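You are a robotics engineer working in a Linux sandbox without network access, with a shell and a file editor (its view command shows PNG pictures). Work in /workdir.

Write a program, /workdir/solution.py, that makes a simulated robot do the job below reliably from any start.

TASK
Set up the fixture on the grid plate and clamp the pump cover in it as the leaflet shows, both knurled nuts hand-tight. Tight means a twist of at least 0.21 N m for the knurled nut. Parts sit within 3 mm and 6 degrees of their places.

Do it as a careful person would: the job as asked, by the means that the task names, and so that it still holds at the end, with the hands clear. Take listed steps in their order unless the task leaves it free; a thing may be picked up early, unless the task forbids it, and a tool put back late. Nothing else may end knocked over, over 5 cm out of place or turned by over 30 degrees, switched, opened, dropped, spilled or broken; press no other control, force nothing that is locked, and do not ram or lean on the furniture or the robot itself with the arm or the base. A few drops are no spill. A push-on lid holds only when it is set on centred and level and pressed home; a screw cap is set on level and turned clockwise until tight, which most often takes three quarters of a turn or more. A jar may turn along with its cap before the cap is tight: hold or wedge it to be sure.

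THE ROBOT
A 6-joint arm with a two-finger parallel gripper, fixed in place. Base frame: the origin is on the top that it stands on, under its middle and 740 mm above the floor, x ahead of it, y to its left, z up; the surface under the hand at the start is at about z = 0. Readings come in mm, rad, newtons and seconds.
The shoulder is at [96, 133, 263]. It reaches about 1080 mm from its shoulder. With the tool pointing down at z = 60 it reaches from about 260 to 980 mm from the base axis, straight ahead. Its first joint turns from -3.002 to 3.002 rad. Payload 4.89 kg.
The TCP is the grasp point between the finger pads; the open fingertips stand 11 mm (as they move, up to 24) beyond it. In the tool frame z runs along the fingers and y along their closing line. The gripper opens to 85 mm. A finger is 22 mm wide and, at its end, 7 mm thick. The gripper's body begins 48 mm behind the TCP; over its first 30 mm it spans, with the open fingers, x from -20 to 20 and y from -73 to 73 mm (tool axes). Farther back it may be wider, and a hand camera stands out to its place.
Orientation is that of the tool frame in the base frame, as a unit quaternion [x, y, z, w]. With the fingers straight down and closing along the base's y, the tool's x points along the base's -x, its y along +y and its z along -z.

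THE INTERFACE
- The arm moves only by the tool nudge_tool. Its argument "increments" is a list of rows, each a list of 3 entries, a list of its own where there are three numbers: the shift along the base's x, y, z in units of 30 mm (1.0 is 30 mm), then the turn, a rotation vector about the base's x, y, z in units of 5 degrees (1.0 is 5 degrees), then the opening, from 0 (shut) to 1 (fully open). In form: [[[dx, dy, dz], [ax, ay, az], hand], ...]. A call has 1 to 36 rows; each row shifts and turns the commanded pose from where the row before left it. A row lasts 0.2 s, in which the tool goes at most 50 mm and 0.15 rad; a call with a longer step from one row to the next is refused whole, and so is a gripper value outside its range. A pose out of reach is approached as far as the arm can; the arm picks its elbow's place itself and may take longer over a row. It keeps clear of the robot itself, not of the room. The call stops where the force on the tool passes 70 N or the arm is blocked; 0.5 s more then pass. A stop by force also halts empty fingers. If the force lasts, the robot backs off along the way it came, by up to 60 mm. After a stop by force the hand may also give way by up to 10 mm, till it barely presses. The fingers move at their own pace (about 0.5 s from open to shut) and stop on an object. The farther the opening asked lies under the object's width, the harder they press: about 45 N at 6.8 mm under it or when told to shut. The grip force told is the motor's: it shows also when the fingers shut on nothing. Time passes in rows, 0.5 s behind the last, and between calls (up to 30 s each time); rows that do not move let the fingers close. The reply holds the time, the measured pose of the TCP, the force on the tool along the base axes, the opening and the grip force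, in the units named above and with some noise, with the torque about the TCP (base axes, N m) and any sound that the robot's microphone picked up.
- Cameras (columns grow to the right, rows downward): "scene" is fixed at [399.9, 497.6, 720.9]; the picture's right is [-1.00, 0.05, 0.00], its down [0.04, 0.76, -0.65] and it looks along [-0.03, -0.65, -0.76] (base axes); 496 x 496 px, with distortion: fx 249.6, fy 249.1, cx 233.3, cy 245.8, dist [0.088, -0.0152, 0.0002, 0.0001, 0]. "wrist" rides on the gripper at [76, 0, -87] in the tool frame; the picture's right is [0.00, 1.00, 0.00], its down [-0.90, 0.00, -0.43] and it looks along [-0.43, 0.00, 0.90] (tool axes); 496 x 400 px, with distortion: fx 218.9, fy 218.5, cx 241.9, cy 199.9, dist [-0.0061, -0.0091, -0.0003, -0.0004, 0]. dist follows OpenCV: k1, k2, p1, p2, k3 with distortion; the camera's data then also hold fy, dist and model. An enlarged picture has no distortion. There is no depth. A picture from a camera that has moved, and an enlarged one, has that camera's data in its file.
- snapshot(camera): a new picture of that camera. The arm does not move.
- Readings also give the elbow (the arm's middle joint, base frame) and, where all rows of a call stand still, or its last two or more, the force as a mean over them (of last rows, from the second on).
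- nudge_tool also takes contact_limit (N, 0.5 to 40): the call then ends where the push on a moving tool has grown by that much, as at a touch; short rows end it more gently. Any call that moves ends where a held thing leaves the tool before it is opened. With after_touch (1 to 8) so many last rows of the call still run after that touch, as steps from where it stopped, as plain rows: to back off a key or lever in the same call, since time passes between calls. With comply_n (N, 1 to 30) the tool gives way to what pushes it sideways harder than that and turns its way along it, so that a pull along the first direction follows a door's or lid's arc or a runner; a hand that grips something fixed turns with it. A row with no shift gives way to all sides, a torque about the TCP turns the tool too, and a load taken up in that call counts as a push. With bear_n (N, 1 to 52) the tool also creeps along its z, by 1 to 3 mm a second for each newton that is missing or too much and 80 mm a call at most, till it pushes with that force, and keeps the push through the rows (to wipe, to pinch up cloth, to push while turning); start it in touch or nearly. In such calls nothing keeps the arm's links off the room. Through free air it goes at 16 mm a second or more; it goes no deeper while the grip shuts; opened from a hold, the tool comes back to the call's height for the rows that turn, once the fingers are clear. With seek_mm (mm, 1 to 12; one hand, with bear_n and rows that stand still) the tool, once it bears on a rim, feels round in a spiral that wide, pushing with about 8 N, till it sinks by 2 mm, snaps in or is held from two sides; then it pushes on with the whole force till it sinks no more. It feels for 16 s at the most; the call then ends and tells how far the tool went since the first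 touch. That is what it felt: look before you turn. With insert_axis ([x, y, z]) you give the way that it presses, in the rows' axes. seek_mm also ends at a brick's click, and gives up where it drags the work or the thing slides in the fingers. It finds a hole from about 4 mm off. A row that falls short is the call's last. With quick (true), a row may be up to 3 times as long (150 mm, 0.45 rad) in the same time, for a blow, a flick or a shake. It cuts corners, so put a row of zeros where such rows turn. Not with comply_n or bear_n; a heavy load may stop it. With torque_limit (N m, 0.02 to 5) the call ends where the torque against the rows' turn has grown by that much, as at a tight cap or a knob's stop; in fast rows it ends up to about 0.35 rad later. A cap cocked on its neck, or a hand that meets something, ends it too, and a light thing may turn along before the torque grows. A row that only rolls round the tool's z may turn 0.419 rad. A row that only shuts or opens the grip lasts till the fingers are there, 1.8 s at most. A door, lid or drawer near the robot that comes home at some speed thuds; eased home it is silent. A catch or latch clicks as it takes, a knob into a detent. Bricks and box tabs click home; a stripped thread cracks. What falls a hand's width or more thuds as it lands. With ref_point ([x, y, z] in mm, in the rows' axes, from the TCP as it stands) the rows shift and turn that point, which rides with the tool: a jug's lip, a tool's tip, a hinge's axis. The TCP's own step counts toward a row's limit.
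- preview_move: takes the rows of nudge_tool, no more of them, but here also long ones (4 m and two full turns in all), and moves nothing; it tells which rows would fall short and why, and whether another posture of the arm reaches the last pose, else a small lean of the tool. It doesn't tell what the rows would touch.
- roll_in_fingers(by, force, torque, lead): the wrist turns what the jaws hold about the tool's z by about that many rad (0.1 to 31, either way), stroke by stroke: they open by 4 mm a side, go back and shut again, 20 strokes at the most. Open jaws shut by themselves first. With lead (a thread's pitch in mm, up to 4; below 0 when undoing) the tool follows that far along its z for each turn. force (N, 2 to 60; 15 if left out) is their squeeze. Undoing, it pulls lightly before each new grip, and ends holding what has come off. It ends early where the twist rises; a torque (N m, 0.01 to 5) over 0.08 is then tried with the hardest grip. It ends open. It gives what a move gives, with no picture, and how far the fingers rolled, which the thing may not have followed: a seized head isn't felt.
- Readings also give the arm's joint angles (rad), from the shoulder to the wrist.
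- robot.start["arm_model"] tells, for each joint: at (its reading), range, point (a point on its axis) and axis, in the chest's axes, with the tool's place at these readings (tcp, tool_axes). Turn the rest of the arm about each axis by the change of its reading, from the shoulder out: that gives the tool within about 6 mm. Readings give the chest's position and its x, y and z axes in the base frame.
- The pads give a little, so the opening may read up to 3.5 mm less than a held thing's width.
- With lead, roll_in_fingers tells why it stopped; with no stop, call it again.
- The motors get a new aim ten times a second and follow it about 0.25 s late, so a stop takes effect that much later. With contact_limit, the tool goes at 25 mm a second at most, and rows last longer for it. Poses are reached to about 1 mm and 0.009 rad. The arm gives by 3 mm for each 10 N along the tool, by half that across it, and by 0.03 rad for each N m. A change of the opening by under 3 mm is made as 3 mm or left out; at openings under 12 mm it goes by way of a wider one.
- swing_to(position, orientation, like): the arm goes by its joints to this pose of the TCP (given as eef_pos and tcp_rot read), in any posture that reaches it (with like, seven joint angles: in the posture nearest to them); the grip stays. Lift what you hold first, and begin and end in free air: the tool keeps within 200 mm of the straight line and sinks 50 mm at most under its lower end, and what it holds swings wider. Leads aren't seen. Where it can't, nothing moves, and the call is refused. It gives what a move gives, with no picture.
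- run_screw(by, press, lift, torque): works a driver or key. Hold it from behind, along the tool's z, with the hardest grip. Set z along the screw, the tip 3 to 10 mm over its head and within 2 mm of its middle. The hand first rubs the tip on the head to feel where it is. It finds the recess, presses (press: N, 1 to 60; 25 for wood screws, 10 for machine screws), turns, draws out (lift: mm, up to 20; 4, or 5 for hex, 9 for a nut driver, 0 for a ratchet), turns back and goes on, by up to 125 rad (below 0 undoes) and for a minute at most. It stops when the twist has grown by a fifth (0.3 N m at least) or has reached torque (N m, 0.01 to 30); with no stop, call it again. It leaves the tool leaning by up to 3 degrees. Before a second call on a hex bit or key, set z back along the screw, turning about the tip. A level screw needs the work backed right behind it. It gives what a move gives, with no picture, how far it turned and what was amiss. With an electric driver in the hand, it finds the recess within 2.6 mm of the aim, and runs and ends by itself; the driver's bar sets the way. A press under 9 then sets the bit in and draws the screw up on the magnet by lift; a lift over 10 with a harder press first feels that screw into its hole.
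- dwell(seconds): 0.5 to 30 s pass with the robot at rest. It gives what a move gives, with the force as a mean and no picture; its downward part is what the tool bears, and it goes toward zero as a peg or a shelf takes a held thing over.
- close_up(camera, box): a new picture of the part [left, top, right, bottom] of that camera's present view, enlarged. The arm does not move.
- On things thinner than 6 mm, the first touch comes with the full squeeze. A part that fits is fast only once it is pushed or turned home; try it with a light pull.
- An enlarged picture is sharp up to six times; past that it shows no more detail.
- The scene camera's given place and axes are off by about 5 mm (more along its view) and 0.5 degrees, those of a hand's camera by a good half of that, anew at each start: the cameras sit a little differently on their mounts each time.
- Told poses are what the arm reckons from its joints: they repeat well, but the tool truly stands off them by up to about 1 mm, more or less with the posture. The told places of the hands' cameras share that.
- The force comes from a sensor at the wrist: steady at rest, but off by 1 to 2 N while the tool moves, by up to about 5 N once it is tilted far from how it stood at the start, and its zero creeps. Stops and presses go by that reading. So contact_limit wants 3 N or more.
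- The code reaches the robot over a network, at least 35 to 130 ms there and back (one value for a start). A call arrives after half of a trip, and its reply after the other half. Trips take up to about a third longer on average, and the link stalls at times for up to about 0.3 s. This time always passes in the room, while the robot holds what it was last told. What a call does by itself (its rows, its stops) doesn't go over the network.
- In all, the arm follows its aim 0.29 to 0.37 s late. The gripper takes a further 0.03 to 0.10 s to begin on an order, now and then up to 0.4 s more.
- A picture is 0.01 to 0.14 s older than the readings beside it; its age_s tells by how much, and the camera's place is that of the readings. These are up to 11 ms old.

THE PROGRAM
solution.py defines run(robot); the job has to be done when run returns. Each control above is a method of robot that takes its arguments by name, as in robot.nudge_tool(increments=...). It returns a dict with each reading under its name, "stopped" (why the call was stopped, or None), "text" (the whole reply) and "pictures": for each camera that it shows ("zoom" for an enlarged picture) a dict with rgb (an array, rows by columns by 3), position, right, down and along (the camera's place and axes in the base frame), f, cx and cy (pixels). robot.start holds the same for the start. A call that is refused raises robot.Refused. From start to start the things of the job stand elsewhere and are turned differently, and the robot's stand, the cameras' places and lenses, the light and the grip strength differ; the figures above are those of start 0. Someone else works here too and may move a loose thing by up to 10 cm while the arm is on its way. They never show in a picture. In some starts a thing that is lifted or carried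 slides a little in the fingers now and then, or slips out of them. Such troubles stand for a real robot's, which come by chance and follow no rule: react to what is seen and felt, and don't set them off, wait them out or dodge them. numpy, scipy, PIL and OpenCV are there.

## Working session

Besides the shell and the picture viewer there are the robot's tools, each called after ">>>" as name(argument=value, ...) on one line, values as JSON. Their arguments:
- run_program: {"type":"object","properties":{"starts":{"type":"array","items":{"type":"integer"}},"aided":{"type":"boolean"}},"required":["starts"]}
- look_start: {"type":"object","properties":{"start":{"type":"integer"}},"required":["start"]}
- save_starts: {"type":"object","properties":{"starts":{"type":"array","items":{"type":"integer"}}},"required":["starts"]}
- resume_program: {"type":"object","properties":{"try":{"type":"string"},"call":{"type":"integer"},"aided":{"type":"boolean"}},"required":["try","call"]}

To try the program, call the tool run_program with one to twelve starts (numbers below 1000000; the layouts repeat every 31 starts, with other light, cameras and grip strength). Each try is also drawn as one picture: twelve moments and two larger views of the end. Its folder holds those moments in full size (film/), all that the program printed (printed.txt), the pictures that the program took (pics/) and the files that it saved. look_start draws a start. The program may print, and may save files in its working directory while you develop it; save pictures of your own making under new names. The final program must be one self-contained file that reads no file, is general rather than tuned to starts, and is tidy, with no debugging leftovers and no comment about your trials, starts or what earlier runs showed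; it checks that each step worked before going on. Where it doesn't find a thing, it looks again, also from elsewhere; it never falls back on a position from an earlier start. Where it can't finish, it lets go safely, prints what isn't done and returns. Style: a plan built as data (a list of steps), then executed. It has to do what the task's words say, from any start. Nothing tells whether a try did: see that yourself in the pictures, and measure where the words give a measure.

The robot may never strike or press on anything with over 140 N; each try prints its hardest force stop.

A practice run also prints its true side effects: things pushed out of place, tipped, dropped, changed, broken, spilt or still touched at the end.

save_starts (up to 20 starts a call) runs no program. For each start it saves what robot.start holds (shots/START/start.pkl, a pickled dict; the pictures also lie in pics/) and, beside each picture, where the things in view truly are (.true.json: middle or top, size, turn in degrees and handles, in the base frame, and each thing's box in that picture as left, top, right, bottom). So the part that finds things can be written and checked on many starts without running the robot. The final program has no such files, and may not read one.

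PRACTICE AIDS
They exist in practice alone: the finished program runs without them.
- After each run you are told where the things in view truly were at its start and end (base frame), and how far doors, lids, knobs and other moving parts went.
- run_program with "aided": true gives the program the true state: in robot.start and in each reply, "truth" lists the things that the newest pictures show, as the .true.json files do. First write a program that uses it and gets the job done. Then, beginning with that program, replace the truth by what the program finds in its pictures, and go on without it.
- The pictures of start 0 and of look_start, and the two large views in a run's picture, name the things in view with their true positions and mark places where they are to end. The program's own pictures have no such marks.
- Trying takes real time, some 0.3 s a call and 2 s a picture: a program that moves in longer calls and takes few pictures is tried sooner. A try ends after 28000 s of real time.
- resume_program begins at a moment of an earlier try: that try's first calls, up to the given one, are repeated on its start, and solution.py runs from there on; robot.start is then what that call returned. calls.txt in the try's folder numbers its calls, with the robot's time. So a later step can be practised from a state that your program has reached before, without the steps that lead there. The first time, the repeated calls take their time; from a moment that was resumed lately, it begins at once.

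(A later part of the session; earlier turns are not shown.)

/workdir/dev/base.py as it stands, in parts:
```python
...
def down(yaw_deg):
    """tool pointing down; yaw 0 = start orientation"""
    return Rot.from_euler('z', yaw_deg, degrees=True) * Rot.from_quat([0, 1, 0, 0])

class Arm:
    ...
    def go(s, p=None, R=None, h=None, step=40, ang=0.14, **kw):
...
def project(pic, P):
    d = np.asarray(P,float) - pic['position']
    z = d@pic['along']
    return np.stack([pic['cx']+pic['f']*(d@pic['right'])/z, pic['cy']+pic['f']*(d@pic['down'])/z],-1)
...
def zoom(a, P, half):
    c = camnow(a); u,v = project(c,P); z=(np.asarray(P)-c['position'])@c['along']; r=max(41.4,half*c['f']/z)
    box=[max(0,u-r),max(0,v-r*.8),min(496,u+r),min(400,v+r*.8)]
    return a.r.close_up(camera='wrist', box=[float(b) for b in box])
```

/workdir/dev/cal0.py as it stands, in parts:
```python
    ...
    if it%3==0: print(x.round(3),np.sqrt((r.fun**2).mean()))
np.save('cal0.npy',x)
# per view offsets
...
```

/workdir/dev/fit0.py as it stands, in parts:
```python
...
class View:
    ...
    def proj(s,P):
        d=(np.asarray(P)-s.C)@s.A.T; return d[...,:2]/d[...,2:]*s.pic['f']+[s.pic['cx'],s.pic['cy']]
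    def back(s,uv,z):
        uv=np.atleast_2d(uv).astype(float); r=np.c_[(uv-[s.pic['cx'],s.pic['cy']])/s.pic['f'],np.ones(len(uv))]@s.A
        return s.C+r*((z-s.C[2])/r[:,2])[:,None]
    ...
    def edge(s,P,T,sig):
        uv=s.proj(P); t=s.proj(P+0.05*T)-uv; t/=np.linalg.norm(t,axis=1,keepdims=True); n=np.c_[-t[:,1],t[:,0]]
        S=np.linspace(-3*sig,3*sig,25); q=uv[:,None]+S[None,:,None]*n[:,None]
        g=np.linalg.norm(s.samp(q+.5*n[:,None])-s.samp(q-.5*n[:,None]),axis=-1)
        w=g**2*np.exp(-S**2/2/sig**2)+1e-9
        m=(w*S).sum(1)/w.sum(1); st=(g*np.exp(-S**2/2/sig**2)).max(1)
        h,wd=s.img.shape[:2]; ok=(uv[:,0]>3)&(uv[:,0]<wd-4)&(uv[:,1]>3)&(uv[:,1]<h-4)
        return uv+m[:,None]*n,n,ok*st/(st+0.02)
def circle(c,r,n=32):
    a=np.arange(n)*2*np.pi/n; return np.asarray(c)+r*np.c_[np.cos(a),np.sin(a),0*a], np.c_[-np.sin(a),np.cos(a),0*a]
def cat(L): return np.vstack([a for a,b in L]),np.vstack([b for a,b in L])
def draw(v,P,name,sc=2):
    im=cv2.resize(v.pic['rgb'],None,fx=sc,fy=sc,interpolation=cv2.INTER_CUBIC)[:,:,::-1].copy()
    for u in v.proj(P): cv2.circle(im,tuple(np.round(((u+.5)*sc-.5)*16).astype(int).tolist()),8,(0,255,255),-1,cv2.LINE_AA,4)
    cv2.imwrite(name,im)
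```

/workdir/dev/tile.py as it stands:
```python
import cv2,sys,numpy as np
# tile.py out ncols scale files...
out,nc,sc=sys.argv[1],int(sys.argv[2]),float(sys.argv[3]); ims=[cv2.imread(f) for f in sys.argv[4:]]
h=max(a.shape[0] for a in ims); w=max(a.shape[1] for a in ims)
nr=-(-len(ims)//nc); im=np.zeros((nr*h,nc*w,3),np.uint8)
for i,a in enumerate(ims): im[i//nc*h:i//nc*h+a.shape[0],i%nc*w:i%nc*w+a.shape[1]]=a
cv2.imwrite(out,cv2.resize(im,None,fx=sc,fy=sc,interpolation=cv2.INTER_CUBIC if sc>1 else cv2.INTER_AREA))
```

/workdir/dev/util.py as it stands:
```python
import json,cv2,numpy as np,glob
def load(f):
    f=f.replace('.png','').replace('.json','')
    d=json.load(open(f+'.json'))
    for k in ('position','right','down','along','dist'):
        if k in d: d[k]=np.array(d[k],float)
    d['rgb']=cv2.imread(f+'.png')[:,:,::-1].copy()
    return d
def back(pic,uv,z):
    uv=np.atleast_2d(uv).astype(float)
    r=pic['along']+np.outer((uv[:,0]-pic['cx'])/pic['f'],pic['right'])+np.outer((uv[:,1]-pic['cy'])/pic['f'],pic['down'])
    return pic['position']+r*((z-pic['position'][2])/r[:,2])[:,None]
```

View /workdir/dev/m.png

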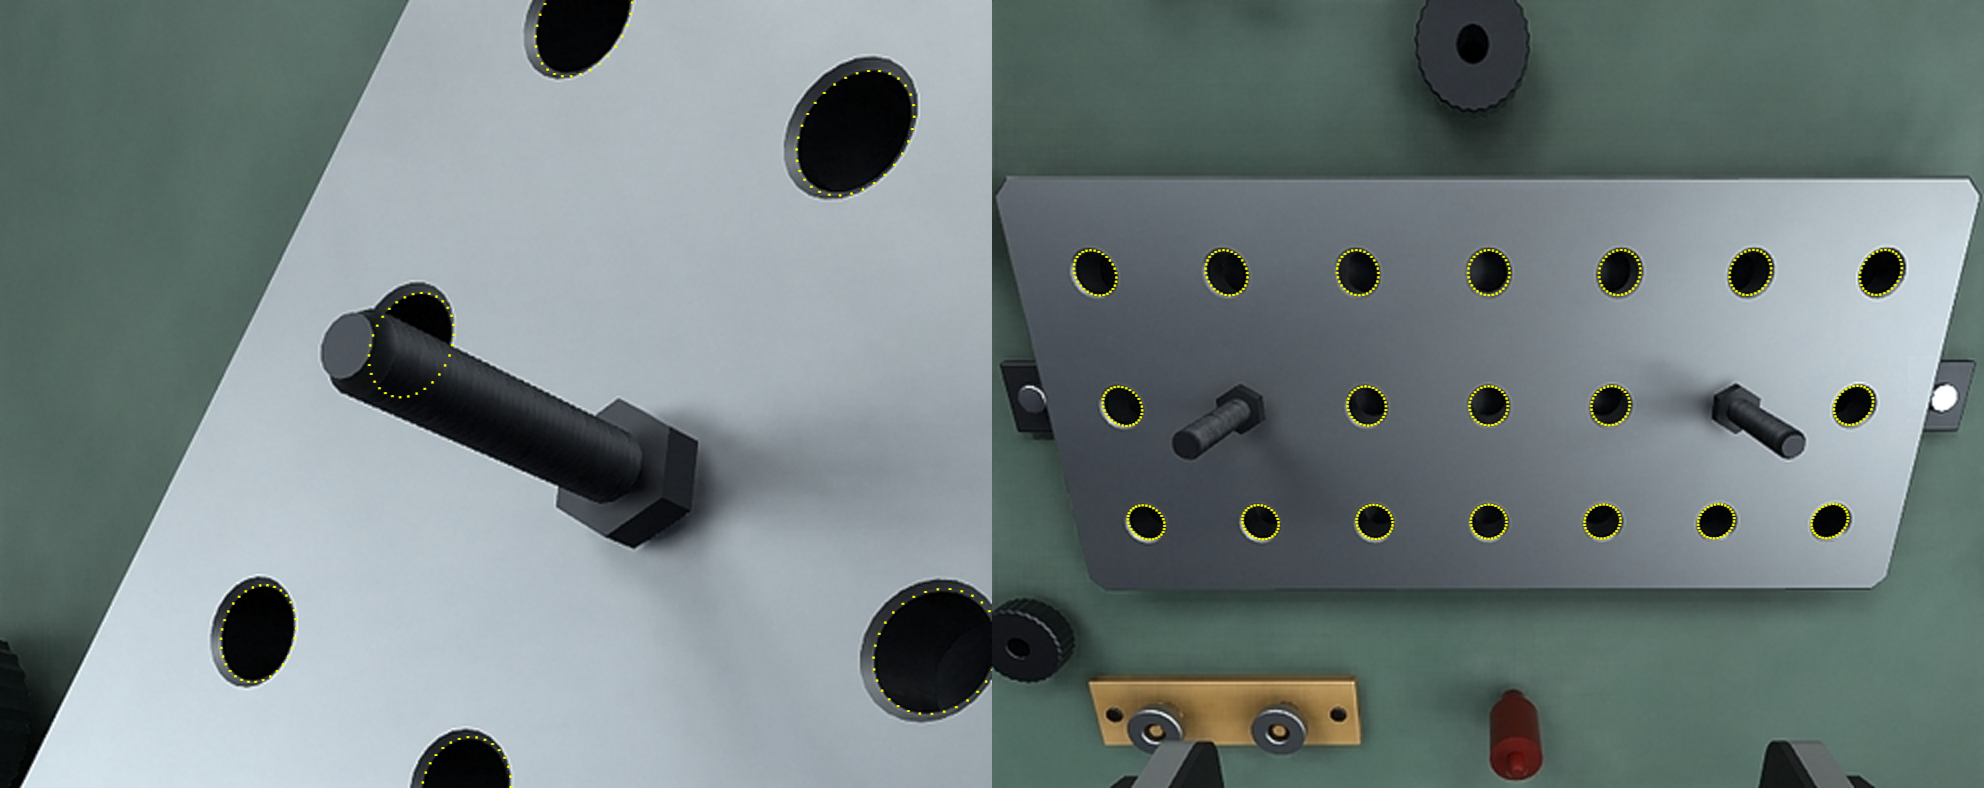

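```bash
cd /workdir/dev; cat > dims.py <<'E'
from fit0 import *
np.set_printoptions(suppress=True,precision=2,linewidth=200)
X=np.load('cal0.npy')
def mk(f):
    p=load(f); p['cx']+=X[13]; p['cy']+=X[14]; return View(p,X[:6])
def rev_edges(prof,c,cam,n=40,bore=None):
    prof=np.array(prof,float); L=[circle(c+[0,0,z],r,n) for r,z in list(prof)+(bore or [])]
    e=cam-c; D=np.hypot(*e[:2]); a0=np.arctan2(e[1],e[0])
    for (r0,z0),(r1,z1) in zip(prof[:-1],prof[1:]):
        if z1-z0<3 and False: continue
        k=(r1-r0)/max(z1-z0,1e-6); cs=np.clip((r0+k*(e[2]-z0))/D,-1,1)
        for s in(-1,1):
            a=a0+s*np.arccos(cs); t=np.linspace(.1,.9,8)[:,None]
            A=c+[r0*np.cos(a),r0*np.sin(a),z0]; B=c+[r1*np.cos(a),r1*np.sin(a),z1]
            L.append((A+t*(B-A),np.tile((B-A)/(np.linalg.norm(B-A)+1e-9)+1e-6,(8,1))))
    return cat(L)
def visible(P,prof,c,cam,rb=0):
    prof=np.array(prof,float); d=cam-P; d/=np.linalg.norm(d,axis=1,keepdims=True)
    Q=P[:,None]+d[:,None]*np.geomspace(.3,60,50)[None,:,None]-c
    r=np.hypot(Q[...,0],Q[...,1]); R=np.interp(Q[...,2],prof[:,1]+1e-6*np.arange(len(prof)),prof[:,0],left=0,right=0)
    return ~((r<R-.03)&(r>rb+.03)).any(1)
def fit(name,v,fn,x0,sigs=(5,4,3,3,2,2,1.5,1.5,1.2,1.2,1.2),npos=2):
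    x0=np.array(x0,float); x=x0.copy()
    for it,sig in enumerate((10,8,8,6)+sigs):
        P,T,vis=fn(x,v.C); q,n,w=v.edge(P,T,sig); w=w*vis
        free=np.arange(npos if it<6 else len(x))
        def res(y):
            z=x.copy(); z[free]=y; return np.r_[((v.proj(fn(z,v.C,False)[0])-q)*n).sum(1)*w,(z-x0)[npos:]*.3]
        r=least_squares(res,x[free],loss='soft_l1',f_scale=.7); x[free]=r.x
    print(name,x); P,T,vis=fn(x,v.C); draw(v,P[vis],name+'.png',1.3)
    return x
def rev(proffn,borefn=None,extra=None):
    def fn(x,cam,vis=True):
        c=np.array([x[0],x[1],0]); pr=proffn(*x[2:]); b=borefn(*x[2:]) if borefn else None
        P,T=rev_edges(pr,c,cam,bore=b); V=visible(P,pr,c,cam,b[0][0] if b else 0) if vis else None
        if extra:
            r,z=extra(*x[2:]); o=c+[0,0,z]; d=(cam-o)/np.linalg.norm(cam-o); u=np.cross(d,[0,0,1]);u/=np.linalg.norm(u); w=np.cross(d,u)
            a=np.arange(40)*np.pi/20; P2=o+r*(np.outer(np.cos(a),u)+np.outer(np.sin(a),w)); T2=np.outer(-np.sin(a),u)+np.outer(np.cos(a),w)
            if vis:
                dd=cam-P; dd/=np.linalg.norm(dd,axis=1,keepdims=True); V&=np.linalg.norm(np.cross(o-P,dd),axis=1)>r; V=np.r_[V,np.ones(40,bool)]
            P=np.r_[P,P2];T=np.r_[T,T2]
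        return P,T,V
    return fn
D='../runs/005_start0/pics/'
if __name__=='__main__':
  fit('pad',mk(D+'008_zoom'),rev(lambda rs,rb,z1,H,c,c2:[(rs-c2,0),(rs,c2),(rs,z1),(rb,z1),(rb,H-c),(rb-c,H)]),[605,-327,6,10,12,28,1,1.5])
  fit('pin',mk(D+'012_zoom'),rev(lambda rs,rb,z1,z2,rp,z3,rt,H,c2:[(rs-c2,0),(rs,c2),(rs,z1),(rb,z1),(rb,z2),(rp,z2),(rp,z3),(rt,H)]),[781,5,6,10,12,28,5,37,3.2,40,1.5])
  fit('heel',mk(D+'017_zoom'),rev(lambda rs,rb,z1,z2,rp,z3,rt,H,c2:[(rs-c2,0),(rs,c2),(rs,z1),(rb,z1),(rb,z2),(rp,z2),(rp,z3),(rt,H)]),[648,26,6,10,12,42,4,48,2.5,51,1.5])
  fit('ball',mk(D+'022_zoom'),rev(lambda rs,rb,z1,z2,rp,r,zc,c2:[(rs-c2,0),(rs,c2),(rs,z1),(rb,z1),(rb,z2),(rp,z2),(rp,38)],extra=lambda rs,rb,z1,z2,rp,r,zc,c2:(r,zc)),[693,152,6,9,12,24,4,8,42,1.5])
  fit('washer',mk(D+'027_zoom'),rev(lambda r,z0,z1,c,ri,ci:[(r,z0),(r,z1-c),(r-c,z1)],lambda r,z0,z1,c,ri,ci:[(ri,z1-ci),(ri+ci,z1)]),[718,-39,11,14,20,.8,4.5,.8])
  fit('nut',mk(D+'031_zoom'),rev(lambda r,z1,c,ri:[(r,0),(r,z1-c),(r-c,z1)],lambda r,z1,c,ri:[(ri,z1)]),[758,-134,15.7,18,.8,4.5])
  def strap(x,cam,vis=True):
    cx,cy,yaw,a,b,w,t,wt,H,h1,h2,r1,r2,c=x
    def poly(d,z): return np.array([(-a+d,-w+d,z),(t,-w+d,z),(b-d,-wt+d*.7,z),(b-d,wt-d*.7,z),(t,w-d,z),(-a+d,w-d,z)])
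    L=[]
    for V in (poly(c,H),poly(0,H-c)):
        for A,B in zip(V,np.roll(V,-1,0)): L.append((A+np.linspace(.1,.9,12)[:,None]*(B-A),np.tile((B-A)/np.linalg.norm(B-A),(12,1))))
    for h,r in ((h1,r1),(h2,r2)): L+=[circle([h,0,H],r+c),circle([h,0,H-c],r)]
    P,T=cat(L); R=Rot.from_euler('z',yaw,degrees=True); return R.apply(P)+[cx,cy,0],R.apply(T),np.ones(len(P),bool)
  for nm,f,c in (('s1','036',[609,223,159]),('s2','040',[441,151,-69])):
    v=mk(D+f+'_zoom'); fit(nm,v,strap,c+[46,46,12,30,6,12,6,-34,5,5,.8],npos=3)
  def cover(x,cam,vis=True):
    cx,cy,yaw,w,k,H,rb,HB,ri,r1,r2,c,g=x
    def poly(d,z): 
        a,b=w-d,w-k-d*.4; return np.array([(a,-b,z),(a,b,z),(b,a,z),(-b,a,z),(-a,b,z),(-a,-b,z),(-b,-a,z),(b,-a,z)])
    L=[]
    for V in (poly(c,H),poly(0,H-c)):
        for A,B in zip(V,np.roll(V,-1,0)): L.append((A+np.linspace(.1,.9,12)[:,None]*(B-A),np.tile((B-A)/np.linalg.norm(B-A),(12,1))))
    for sx,sy,r in ((1,1,r1),(-1,-1,r1),(1,-1,r2),(-1,1,r2)): L+=[circle([g*sx,g*sy,H],r+c),circle([g*sx,g*sy,H-c],r)]
    L+=[circle([0,0,HB],rb-c),circle([0,0,HB-c],rb),circle([0,0,HB],ri+c),circle([0,0,HB-c],ri)]
    P,T=cat(L); R=Rot.from_euler('z',yaw,degrees=True); return R.apply(P)+[cx,cy,0],R.apply(T),np.ones(len(P),bool)
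  fit('cover',mk(D+'045_zoom'),cover,[323,68,-100,55,7,14,20,34,10,5.3,3.5,1,40],npos=3)
  v=mk('../runs/006_start0/pics/039_zoom'); c=X[6:8]+80*np.array([np.cos(X[9]),np.sin(X[9])])
  def st(x,cam,vis=True):
      return rev(lambda r,z,rt,H:[(r,31),(r,z),(rt,H)])(np.r_[c,x],cam,vis)
  from scipy.optimize import minimize_scalar
  zz=np.arange(60,100,.1); e=np.linalg.norm(v.proj(np.c_[np.tile(c,(len(zz),1)),zz])-[173,173],axis=1); H=zz[e.argmin()]; print('stud top',H,e.min())
  fit('stud',v,st,[5,H-2,3.5,H],npos=4)
E
python3 dims.py; python3 tile.py m.png 3 1 pad.png pin.png heel.png ball.png washer.png nut.png s2.png cover.png stud.png
```

```text
pad [ 604.25 -327.94    5.43    9.98   13.47   27.49    1.02    0.71]
pin [779.37   4.24   5.82   9.93  13.56  27.56   4.91  36.67   3.28  39.54   1.26]
heel [645.74  25.51   5.32   9.9   13.72  41.72   3.96  47.66   2.28  50.56   0.96]
ball [690.6  152.05   5.82   8.96  13.79  23.83   3.83   7.82  41.67   0.48]
washer [715.58 -39.49  10.88  14.32  19.65   0.51   4.07   0.09]
nut [ 757.09 -133.98   15.81   16.83    0.59    4.27]
s1 [605.46 222.94 159.46  46.04  45.29  11.46  30.94   5.31  11.87   5.73 -33.88   4.65   4.54   0.  ]
s2 [438.45 150.52 -68.47  45.99  45.27  11.87  31.44   5.98  12.02   5.55 -34.11   4.7    4.66   0.  ]
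cover [320.44  67.96 -99.76  54.45   7.92  14.29  20.5   33.61  10.93   5.38   3.26   0.    39.69]
stud top 76.30000000000024 2.3998217984178796
stud [ 4.06 74.01  3.02 76.43]
```

View /workdir/dev/m.png

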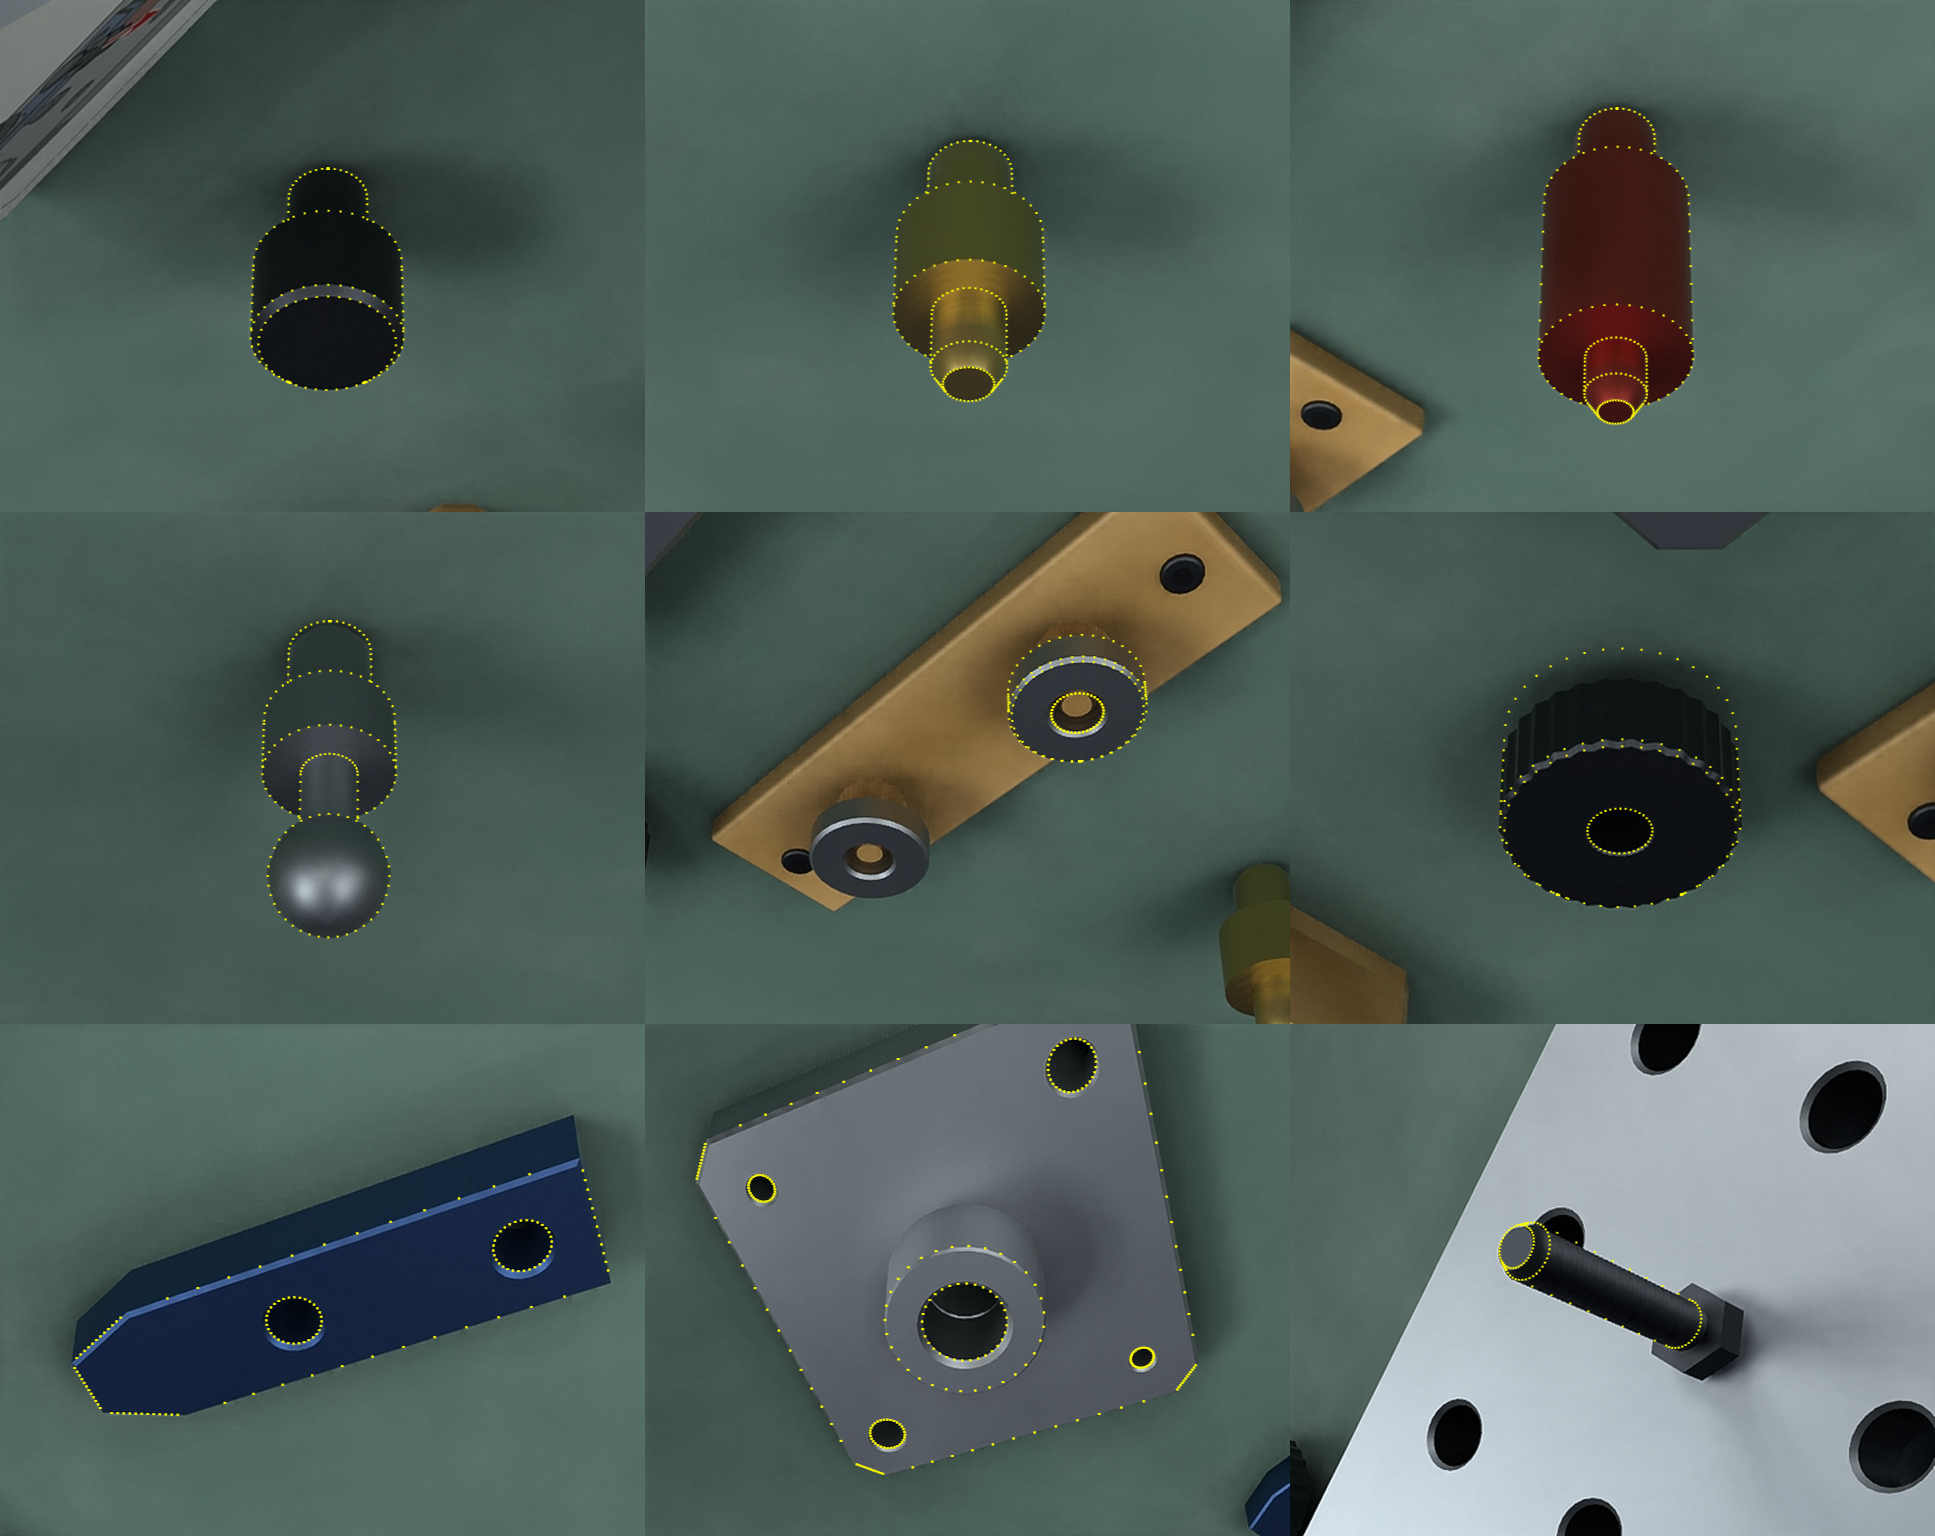

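```bash
cd /workdir/dev; cat > t.py <<'E'
from fit0 import *
import pickle
np.set_printoptions(suppress=True,precision=1,linewidth=200)
v=View(load('../runs/003_start0/pics/001_zoom'))
c=np.array([374,-304,0]); u=np.array([np.cos(np.radians(140)),np.sin(np.radians(140)),0]); n=np.array([u[1],-u[0],0])
P=v.back([(48,82),(467,240)],265); print('top',(P-c)@u,(P-c)@n)
P=v.back([(438,468),(389,444)],0); print('foot',(P-c)@u,(P-c)@n)
v=View(load('../runs/003_start0/pics/003_zoom'))
P=v.back([((942-793.6)/1.6,396/1.6),((1429-793.6)/1.6,395/1.6)],0); print('bottom',(P-c)@u,(P-c)@n)
for s in range(8):
    d=pickle.load(open(f'../shots/{s}/start.pkl','rb')); print(d['arm_model']['point'][0],d['chest position'],d['arm_model']['range'][6], d['pictures']['wrist']['f'],d['pictures']['wrist']['cx'],d['pictures']['wrist']['dist'])
E
python3 t.py; cd ..; cat dev/base.py > solution.py; cat >> solution.py <<'E'
def run(robot):
    a = Arm(robot)
    S=robot.start['pictures']['scene']
    def shot():
        robot.dwell(seconds=0.5)
        u,v=project(S,a.p+[0,0,70]); robot.close_up(camera='scene',box=[u-48,v-48,u+48,v+48])
    a.go([560,200,260]); a.go([560,200,120],down(0)); 
    Rs=[Rot.from_matrix(np.array([x,y,np.cross(x,y)]).T) for x,y in []]
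    a.go(R=down(90),h=.3); shot()
    a.go(R=down(0)); shot()
    a.go(R=down(-90),h=.3); shot()
    robot.snapshot(camera='wrist')
    # finger tip height by opening
    a.go([520,270,60],down(0))
    for h in (0.0,.24,.38,.5,.7,1):
        a.go([520,270,32],h=h); r=robot.nudge_tool(increments=[[[0,0,0],[0,0,0],h]]*4); print('free',r['eef_pos'],r['contact_force'],r['opening'])
        r=robot.nudge_tool(increments=[[[0,0,-1/30],[0,0,0],h]]*30,contact_limit=5); print(r['text'] if h==0 else (r['eef_pos'],r['contact_force'],r['stopped']))
        r=robot.dwell(seconds=.5); print(h,r['eef_pos'],r['contact_force'],r['opening']); a.p=np.array(r['eef_pos'])
        a.go([520,270,32])
    for d in (0.2,0.2,0.2,-.2,-.2,-.2,1,-1):
        a.go(a.p+[d,d,d]); print(d,a.last['eef_pos'],a.last['time'], a.last['tcp_rot'])
E
```

```text
top [-231.4  204.6] [-78.4 -77. ]
foot [206.3 150.7] [-115.  -115.9]
bottom [-210.   213.1] [93.8 91.7]
[60.0, 0.0, 0.0] [-0.2, 0.1, 262.8] [-3.05433, 3.05433] 218.9 241.9 [-0. -0. -0. -0.  0.]
[60.0, 0.0, 0.0] [0.2, 0.1, 263.2] [-3.05433, 3.05433] 218.9 241.9 [-0. -0. -0. -0.  0.]
[60.0, 0.0, 0.0] [0.1, -0.1, 263.1] [-3.05433, 3.05433] 218.9 241.9 [-0. -0. -0. -0.  0.]
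[60.0, 0.0, 0.0] [0.1, -0.1, 263.1] [-3.05433, 3.05433] 218.9 241.9 [-0. -0. -0. -0.  0.]
[60.0, 0.0, 0.0] [-0.0, -0.0, 263.0] [-3.05433, 3.05433] 218.9 241.9 [-0. -0. -0. -0.  0.]
[60.0, 0.0, 0.0] [-0.1, 0.1, 263.1] [-3.05433, 3.05433] 218.9 241.9 [-0. -0. -0. -0.  0.]
[60.0, 0.0, 0.0] [0.1, 0.0, 263.1] [-3.05433, 3.05433] 218.9 241.9 [-0. -0. -0. -0.  0.]
[60.0, 0.0, 0.0] [0.1, -0.0, 262.9] [-3.05433, 3.05433] 218.9 241.9 [-0. -0. -0. -0.  0.]
```

>>> run_program(starts=[0], aided=true)

```text
start 0: the program ran to its end; ended at 75 s after 51 calls; force stops 0; side effects: none; picture: runs/007_start0/film.png
truly, at the start (base frame, mm): rest pad middle [605.0, -327.0, 14.0], turned 53.0 degrees; rest pad middle [527.0, -219.0, 14.0], turned 16.0 degrees; locating pin middle [468.0, -199.0, 20.0], turned 53.0 degrees; locating pin middle [781.0, 5.0, 20.0], turned 83.0 degrees; heel post middle [635.0, -241.0, 26.0], turned -96.0 degrees; heel post middle [648.0, 26.0, 26.0], turned 81.0 degrees; datum ball middle [693.0, 152.0, 25.0], turned 22.0 degrees; pump cover middle [323.0, 68.0, 17.0], turned -100.0 degrees; clamp strap middle [609.0, 223.0, 6.0], turned -21.0 degrees; thick washer middle [753.0, -74.0, 17.0], turned 135.0 degrees; clamp strap middle [441.0, 151.0, 6.0], turned 111.0 degrees; thick washer middle [718.0, -39.0, 17.0], turned 135.0 degrees; knurled nut middle [758.0, -134.0, 9.0], turned 139.0 degrees; knurled nut middle [500.0, -143.0, 9.0], turned 46.0 degrees
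truly, at the end (base frame, mm): rest pad middle [605.0, -327.0, 14.0], turned 53.0 degrees; locating pin middle [781.0, 5.0, 20.0], turned 83.0 degrees; heel post middle [635.0, -241.0, 26.0], turned -96.0 degrees; heel post middle [648.0, 26.0, 26.0], turned 81.0 degrees; datum ball middle [693.0, 152.0, 25.0], turned 22.0 degrees; pump cover middle [323.0, 68.0, 17.0], turned -100.0 degrees; clamp strap middle [609.0, 223.0, 6.0], turned -21.0 degrees; thick washer middle [753.0, -74.0, 17.0], turned 135.0 degrees; clamp strap middle [441.0, 151.0, 6.0], turned 111.0 degrees; thick washer middle [718.0, -39.0, 17.0], turned 135.0 degrees; knurled nut middle [758.0, -134.0, 9.0], turned 139.0 degrees
.9, 23.8]
tcp_rot: [-0.002, 1.0, -0.002, 0.0]
contact_force: [-0.1, 0.0, 0.4]
ft_torque: [0.01, 0.0, -0.01]
opening: 0.0
finger_force: 36.3
joint angles: [0.278, 0.595, 0.0, 2.073, 2.669, 1.574, 0.274]
elbow: [287.1, 71.9, 614.9]
joints allow a turn about the tool's z of: [2.793, -3.316]
chest position: [-0.2, 0.1, 262.8]
chest axes: [[1.0, 0.0, 0.0], [0.0, 1.0, 0.0], [0.0, 0.0, 1.0]]
stopped in row 11: the force on the tool changed by as much as was asked; the commanded pose now lies on the row's line, as far along as the tool got
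0.0 [520.1, 269.9, 23.8] [0.1, 0.2, 0.6] 0.0
free [520.1, 269.8, 31.8] [-0.2, -0.2, 0.1] 19.9
([519.9, 269.8, 24.2], [0.1, 0.0, 1.0], "stopped in row 11: the force on the tool changed by as much as was asked; the commanded pose now lies on the row's line, as far along as the tool got")
0.24 [519.9, 269.9, 24.2] [-0.1, 0.1, 0.3] 19.9
free [520.1, 269.8, 32.0] [0.1, -0.4, 0.0] 31.9
([520.2, 269.7, 23.3], [0.3, -0.2, 1.2], "stopped in row 12: the force on the tool changed by as much as was asked; the commanded pose now lies on the row's line, as far along as the tool got")
0.38 [520.2, 269.8, 23.3] [0.3, 0.1, 0.6] 31.9
free [520.1, 269.7, 31.5] [0.3, -0.3, 0.1] 42.7
([520.2, 270.6, 22.1], [0.3, 0.0, 1.0], "stopped in row 12: the force on the tool changed by as much as was asked; the commanded pose now lies on the row's line, as far along as the tool got")
0.5 [520.2, 270.6, 22.2] [0.2, -0.2, 1.2] 42.7
free [519.6, 269.7, 31.9] [0.0, 0.0, -0.3] 60.0
([519.7, 269.6, 18.9], [0.2, -0.5, 1.0], "stopped in row 17: the force on the tool changed by as much as was asked; the commanded pose now lies on the row's line, as far along as the tool got")
0.7 [519.7, 269.6, 18.9] [0.3, -0.5, 0.4] 60.0
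free [519.7, 269.7, 31.6] [0.0, -0.1, -0.1] 84.7
([520.1, 270.3, 10.8], [0.1, -0.1, 1.6], "stopped in row 24: the force on the tool changed by as much as was asked; the commanded pose now lies on the row's line, as far along as the tool got")
1 [520.1, 270.3, 10.8] [-0.2, -0.1, 1.5] 85.2
0.2 [519.9, 270.3, 32.5] 68.8 [-0.002, 1.0, -0.002, 0.001]
0.2 [519.9, 270.3, 32.5] 69.7 [-0.002, 1.0, -0.002, 0.001]
0.2 [519.9, 270.3, 32.5] 70.6 [-0.002, 1.0, -0.002, 0.001]
-0.2 [519.9, 270.3, 32.5] 71.5 [-0.002, 1.0, -0.002, 0.001]
-0.2 [519.9, 270.3, 32.5] 72.4 [-0.002, 1.0, -0.002, 0.001]
-0.2 [519.9, 270.3, 32.4] 73.3 [-0.002, 1.0, -0.002, 0.001]
1 [520.7, 270.9, 33.0] 74.2 [-0.002, 1.0, -0.002, 0.001]
-1 [519.8, 269.8, 32.2] 75.1 [-0.002, 1.0, -0.002, 0.001]
```

```bash
cd /workdir; d=$(ls -d runs/* | tail -1); python3 dev/tile.py dev/m.png 4 1 $(ls $d/pics/*.png | tail -n +3)
```

```text
(no output)
```

View /workdir/dev/m.png

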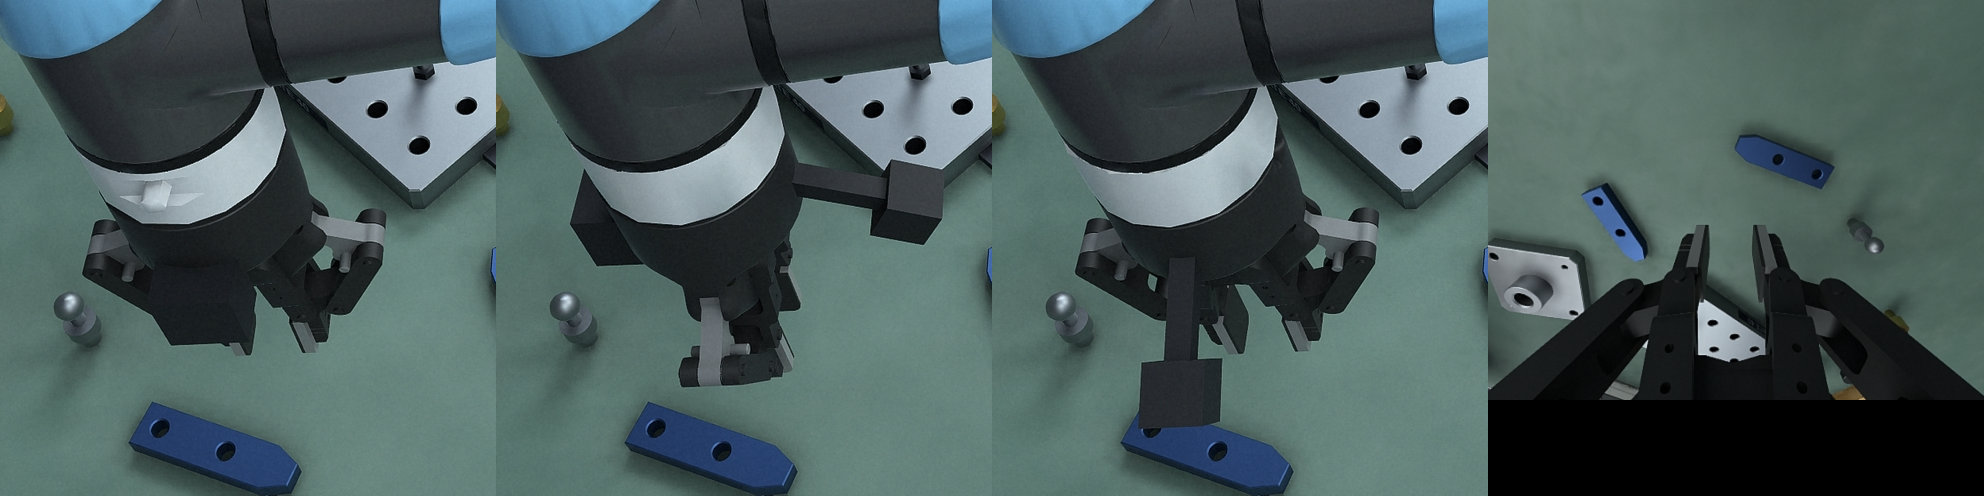

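```bash
cd /workdir/dev; cat > t.py <<'E'
from fit0 import *
import pickle
np.set_printoptions(suppress=True,precision=1,linewidth=200)
for s,c,yaw,top,foot in ((1,(95,-442),77,[(5,39),(490,171)],[(151,46),(387,106)]),(2,(389,-412),136,[(37,245),(208,0)],[(338,70),(200,200)]),(4,(334,-245),134,[(98,245),(318,0)],[(157,156),(272,8)])):
    v=View(load(f'../shots/{s}/pics/000_wrist')); c=np.r_[c,0]
    u=np.array([np.cos(np.radians(yaw)),np.sin(np.radians(yaw)),0]); n=np.array([u[1],-u[0],0])
    P=v.back(top,265); print('top',(P-c)@u,(P-c)@n)
    P=v.back(foot,0); print('foot',(P-c)@u,(P-c)@n)
# hand parts from the scene zooms
for f,yaw in zip(sorted(glob.glob('../runs/007_start0/pics/*zoom.png')),(90,0,-90)):
    v=View(load(f)); R=Rot.from_euler('z',yaw,degrees=True)*Rot.from_quat([0,1,0,0]); p=np.array([560,200,120])
    w=25.5; tip=24
    B=[((-11,11),(w/2,w/2+8),(tip-16,tip)),((-11,11),(w/2,w/2+16),(tip-38,tip-16)),((-20,20),(0,w/2+32),(tip-72,tip-38)),((-20,20),(0,68),(-100,-45)),
       ((-45,45),(0,45),(-150,-60)),((62,100),(0,17),(-120,-80)),((-66,-38),(0,22),(-122,-72))]
    im=cv2.resize(v.pic['rgb'],None,fx=1.3,fy=1.3)[:,:,::-1].copy()
    off=v.proj(p+R.apply([0,0,0]))*0
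    for bx in B:
        for sy in (1,-1):
            C=np.array([(x,y*sy,z) for x in bx[0] for y in bx[1] for z in bx[2]]); U=v.proj(p+R.apply(C))*1.3
            for i in range(8):
                for k in (1,2,4):
                    if i^k>i: cv2.line(im,tuple(U[i].astype(int).tolist()),tuple(U[i^k].astype(int).tolist()),(0,255,255),1,cv2.LINE_AA)
    cv2.imwrite(f'h{yaw}.png',im)
E
python3 t.py; python3 tile.py m.png 3 1 h90.png h0.png h-90.png
```

```text
top [-202.6  156.1] [-53.3 -47.7]
foot [-212.   211.1] [-93.3 -98.6]
top [-201.2   83. ] [-51.6 -51.2]
foot [ 206.9 -167.2] [100.6  87.4]
top [-205.    63.4] [-55.7 -58. ]
foot [-210.1  113.4] [ -93.5 -109.4]
```

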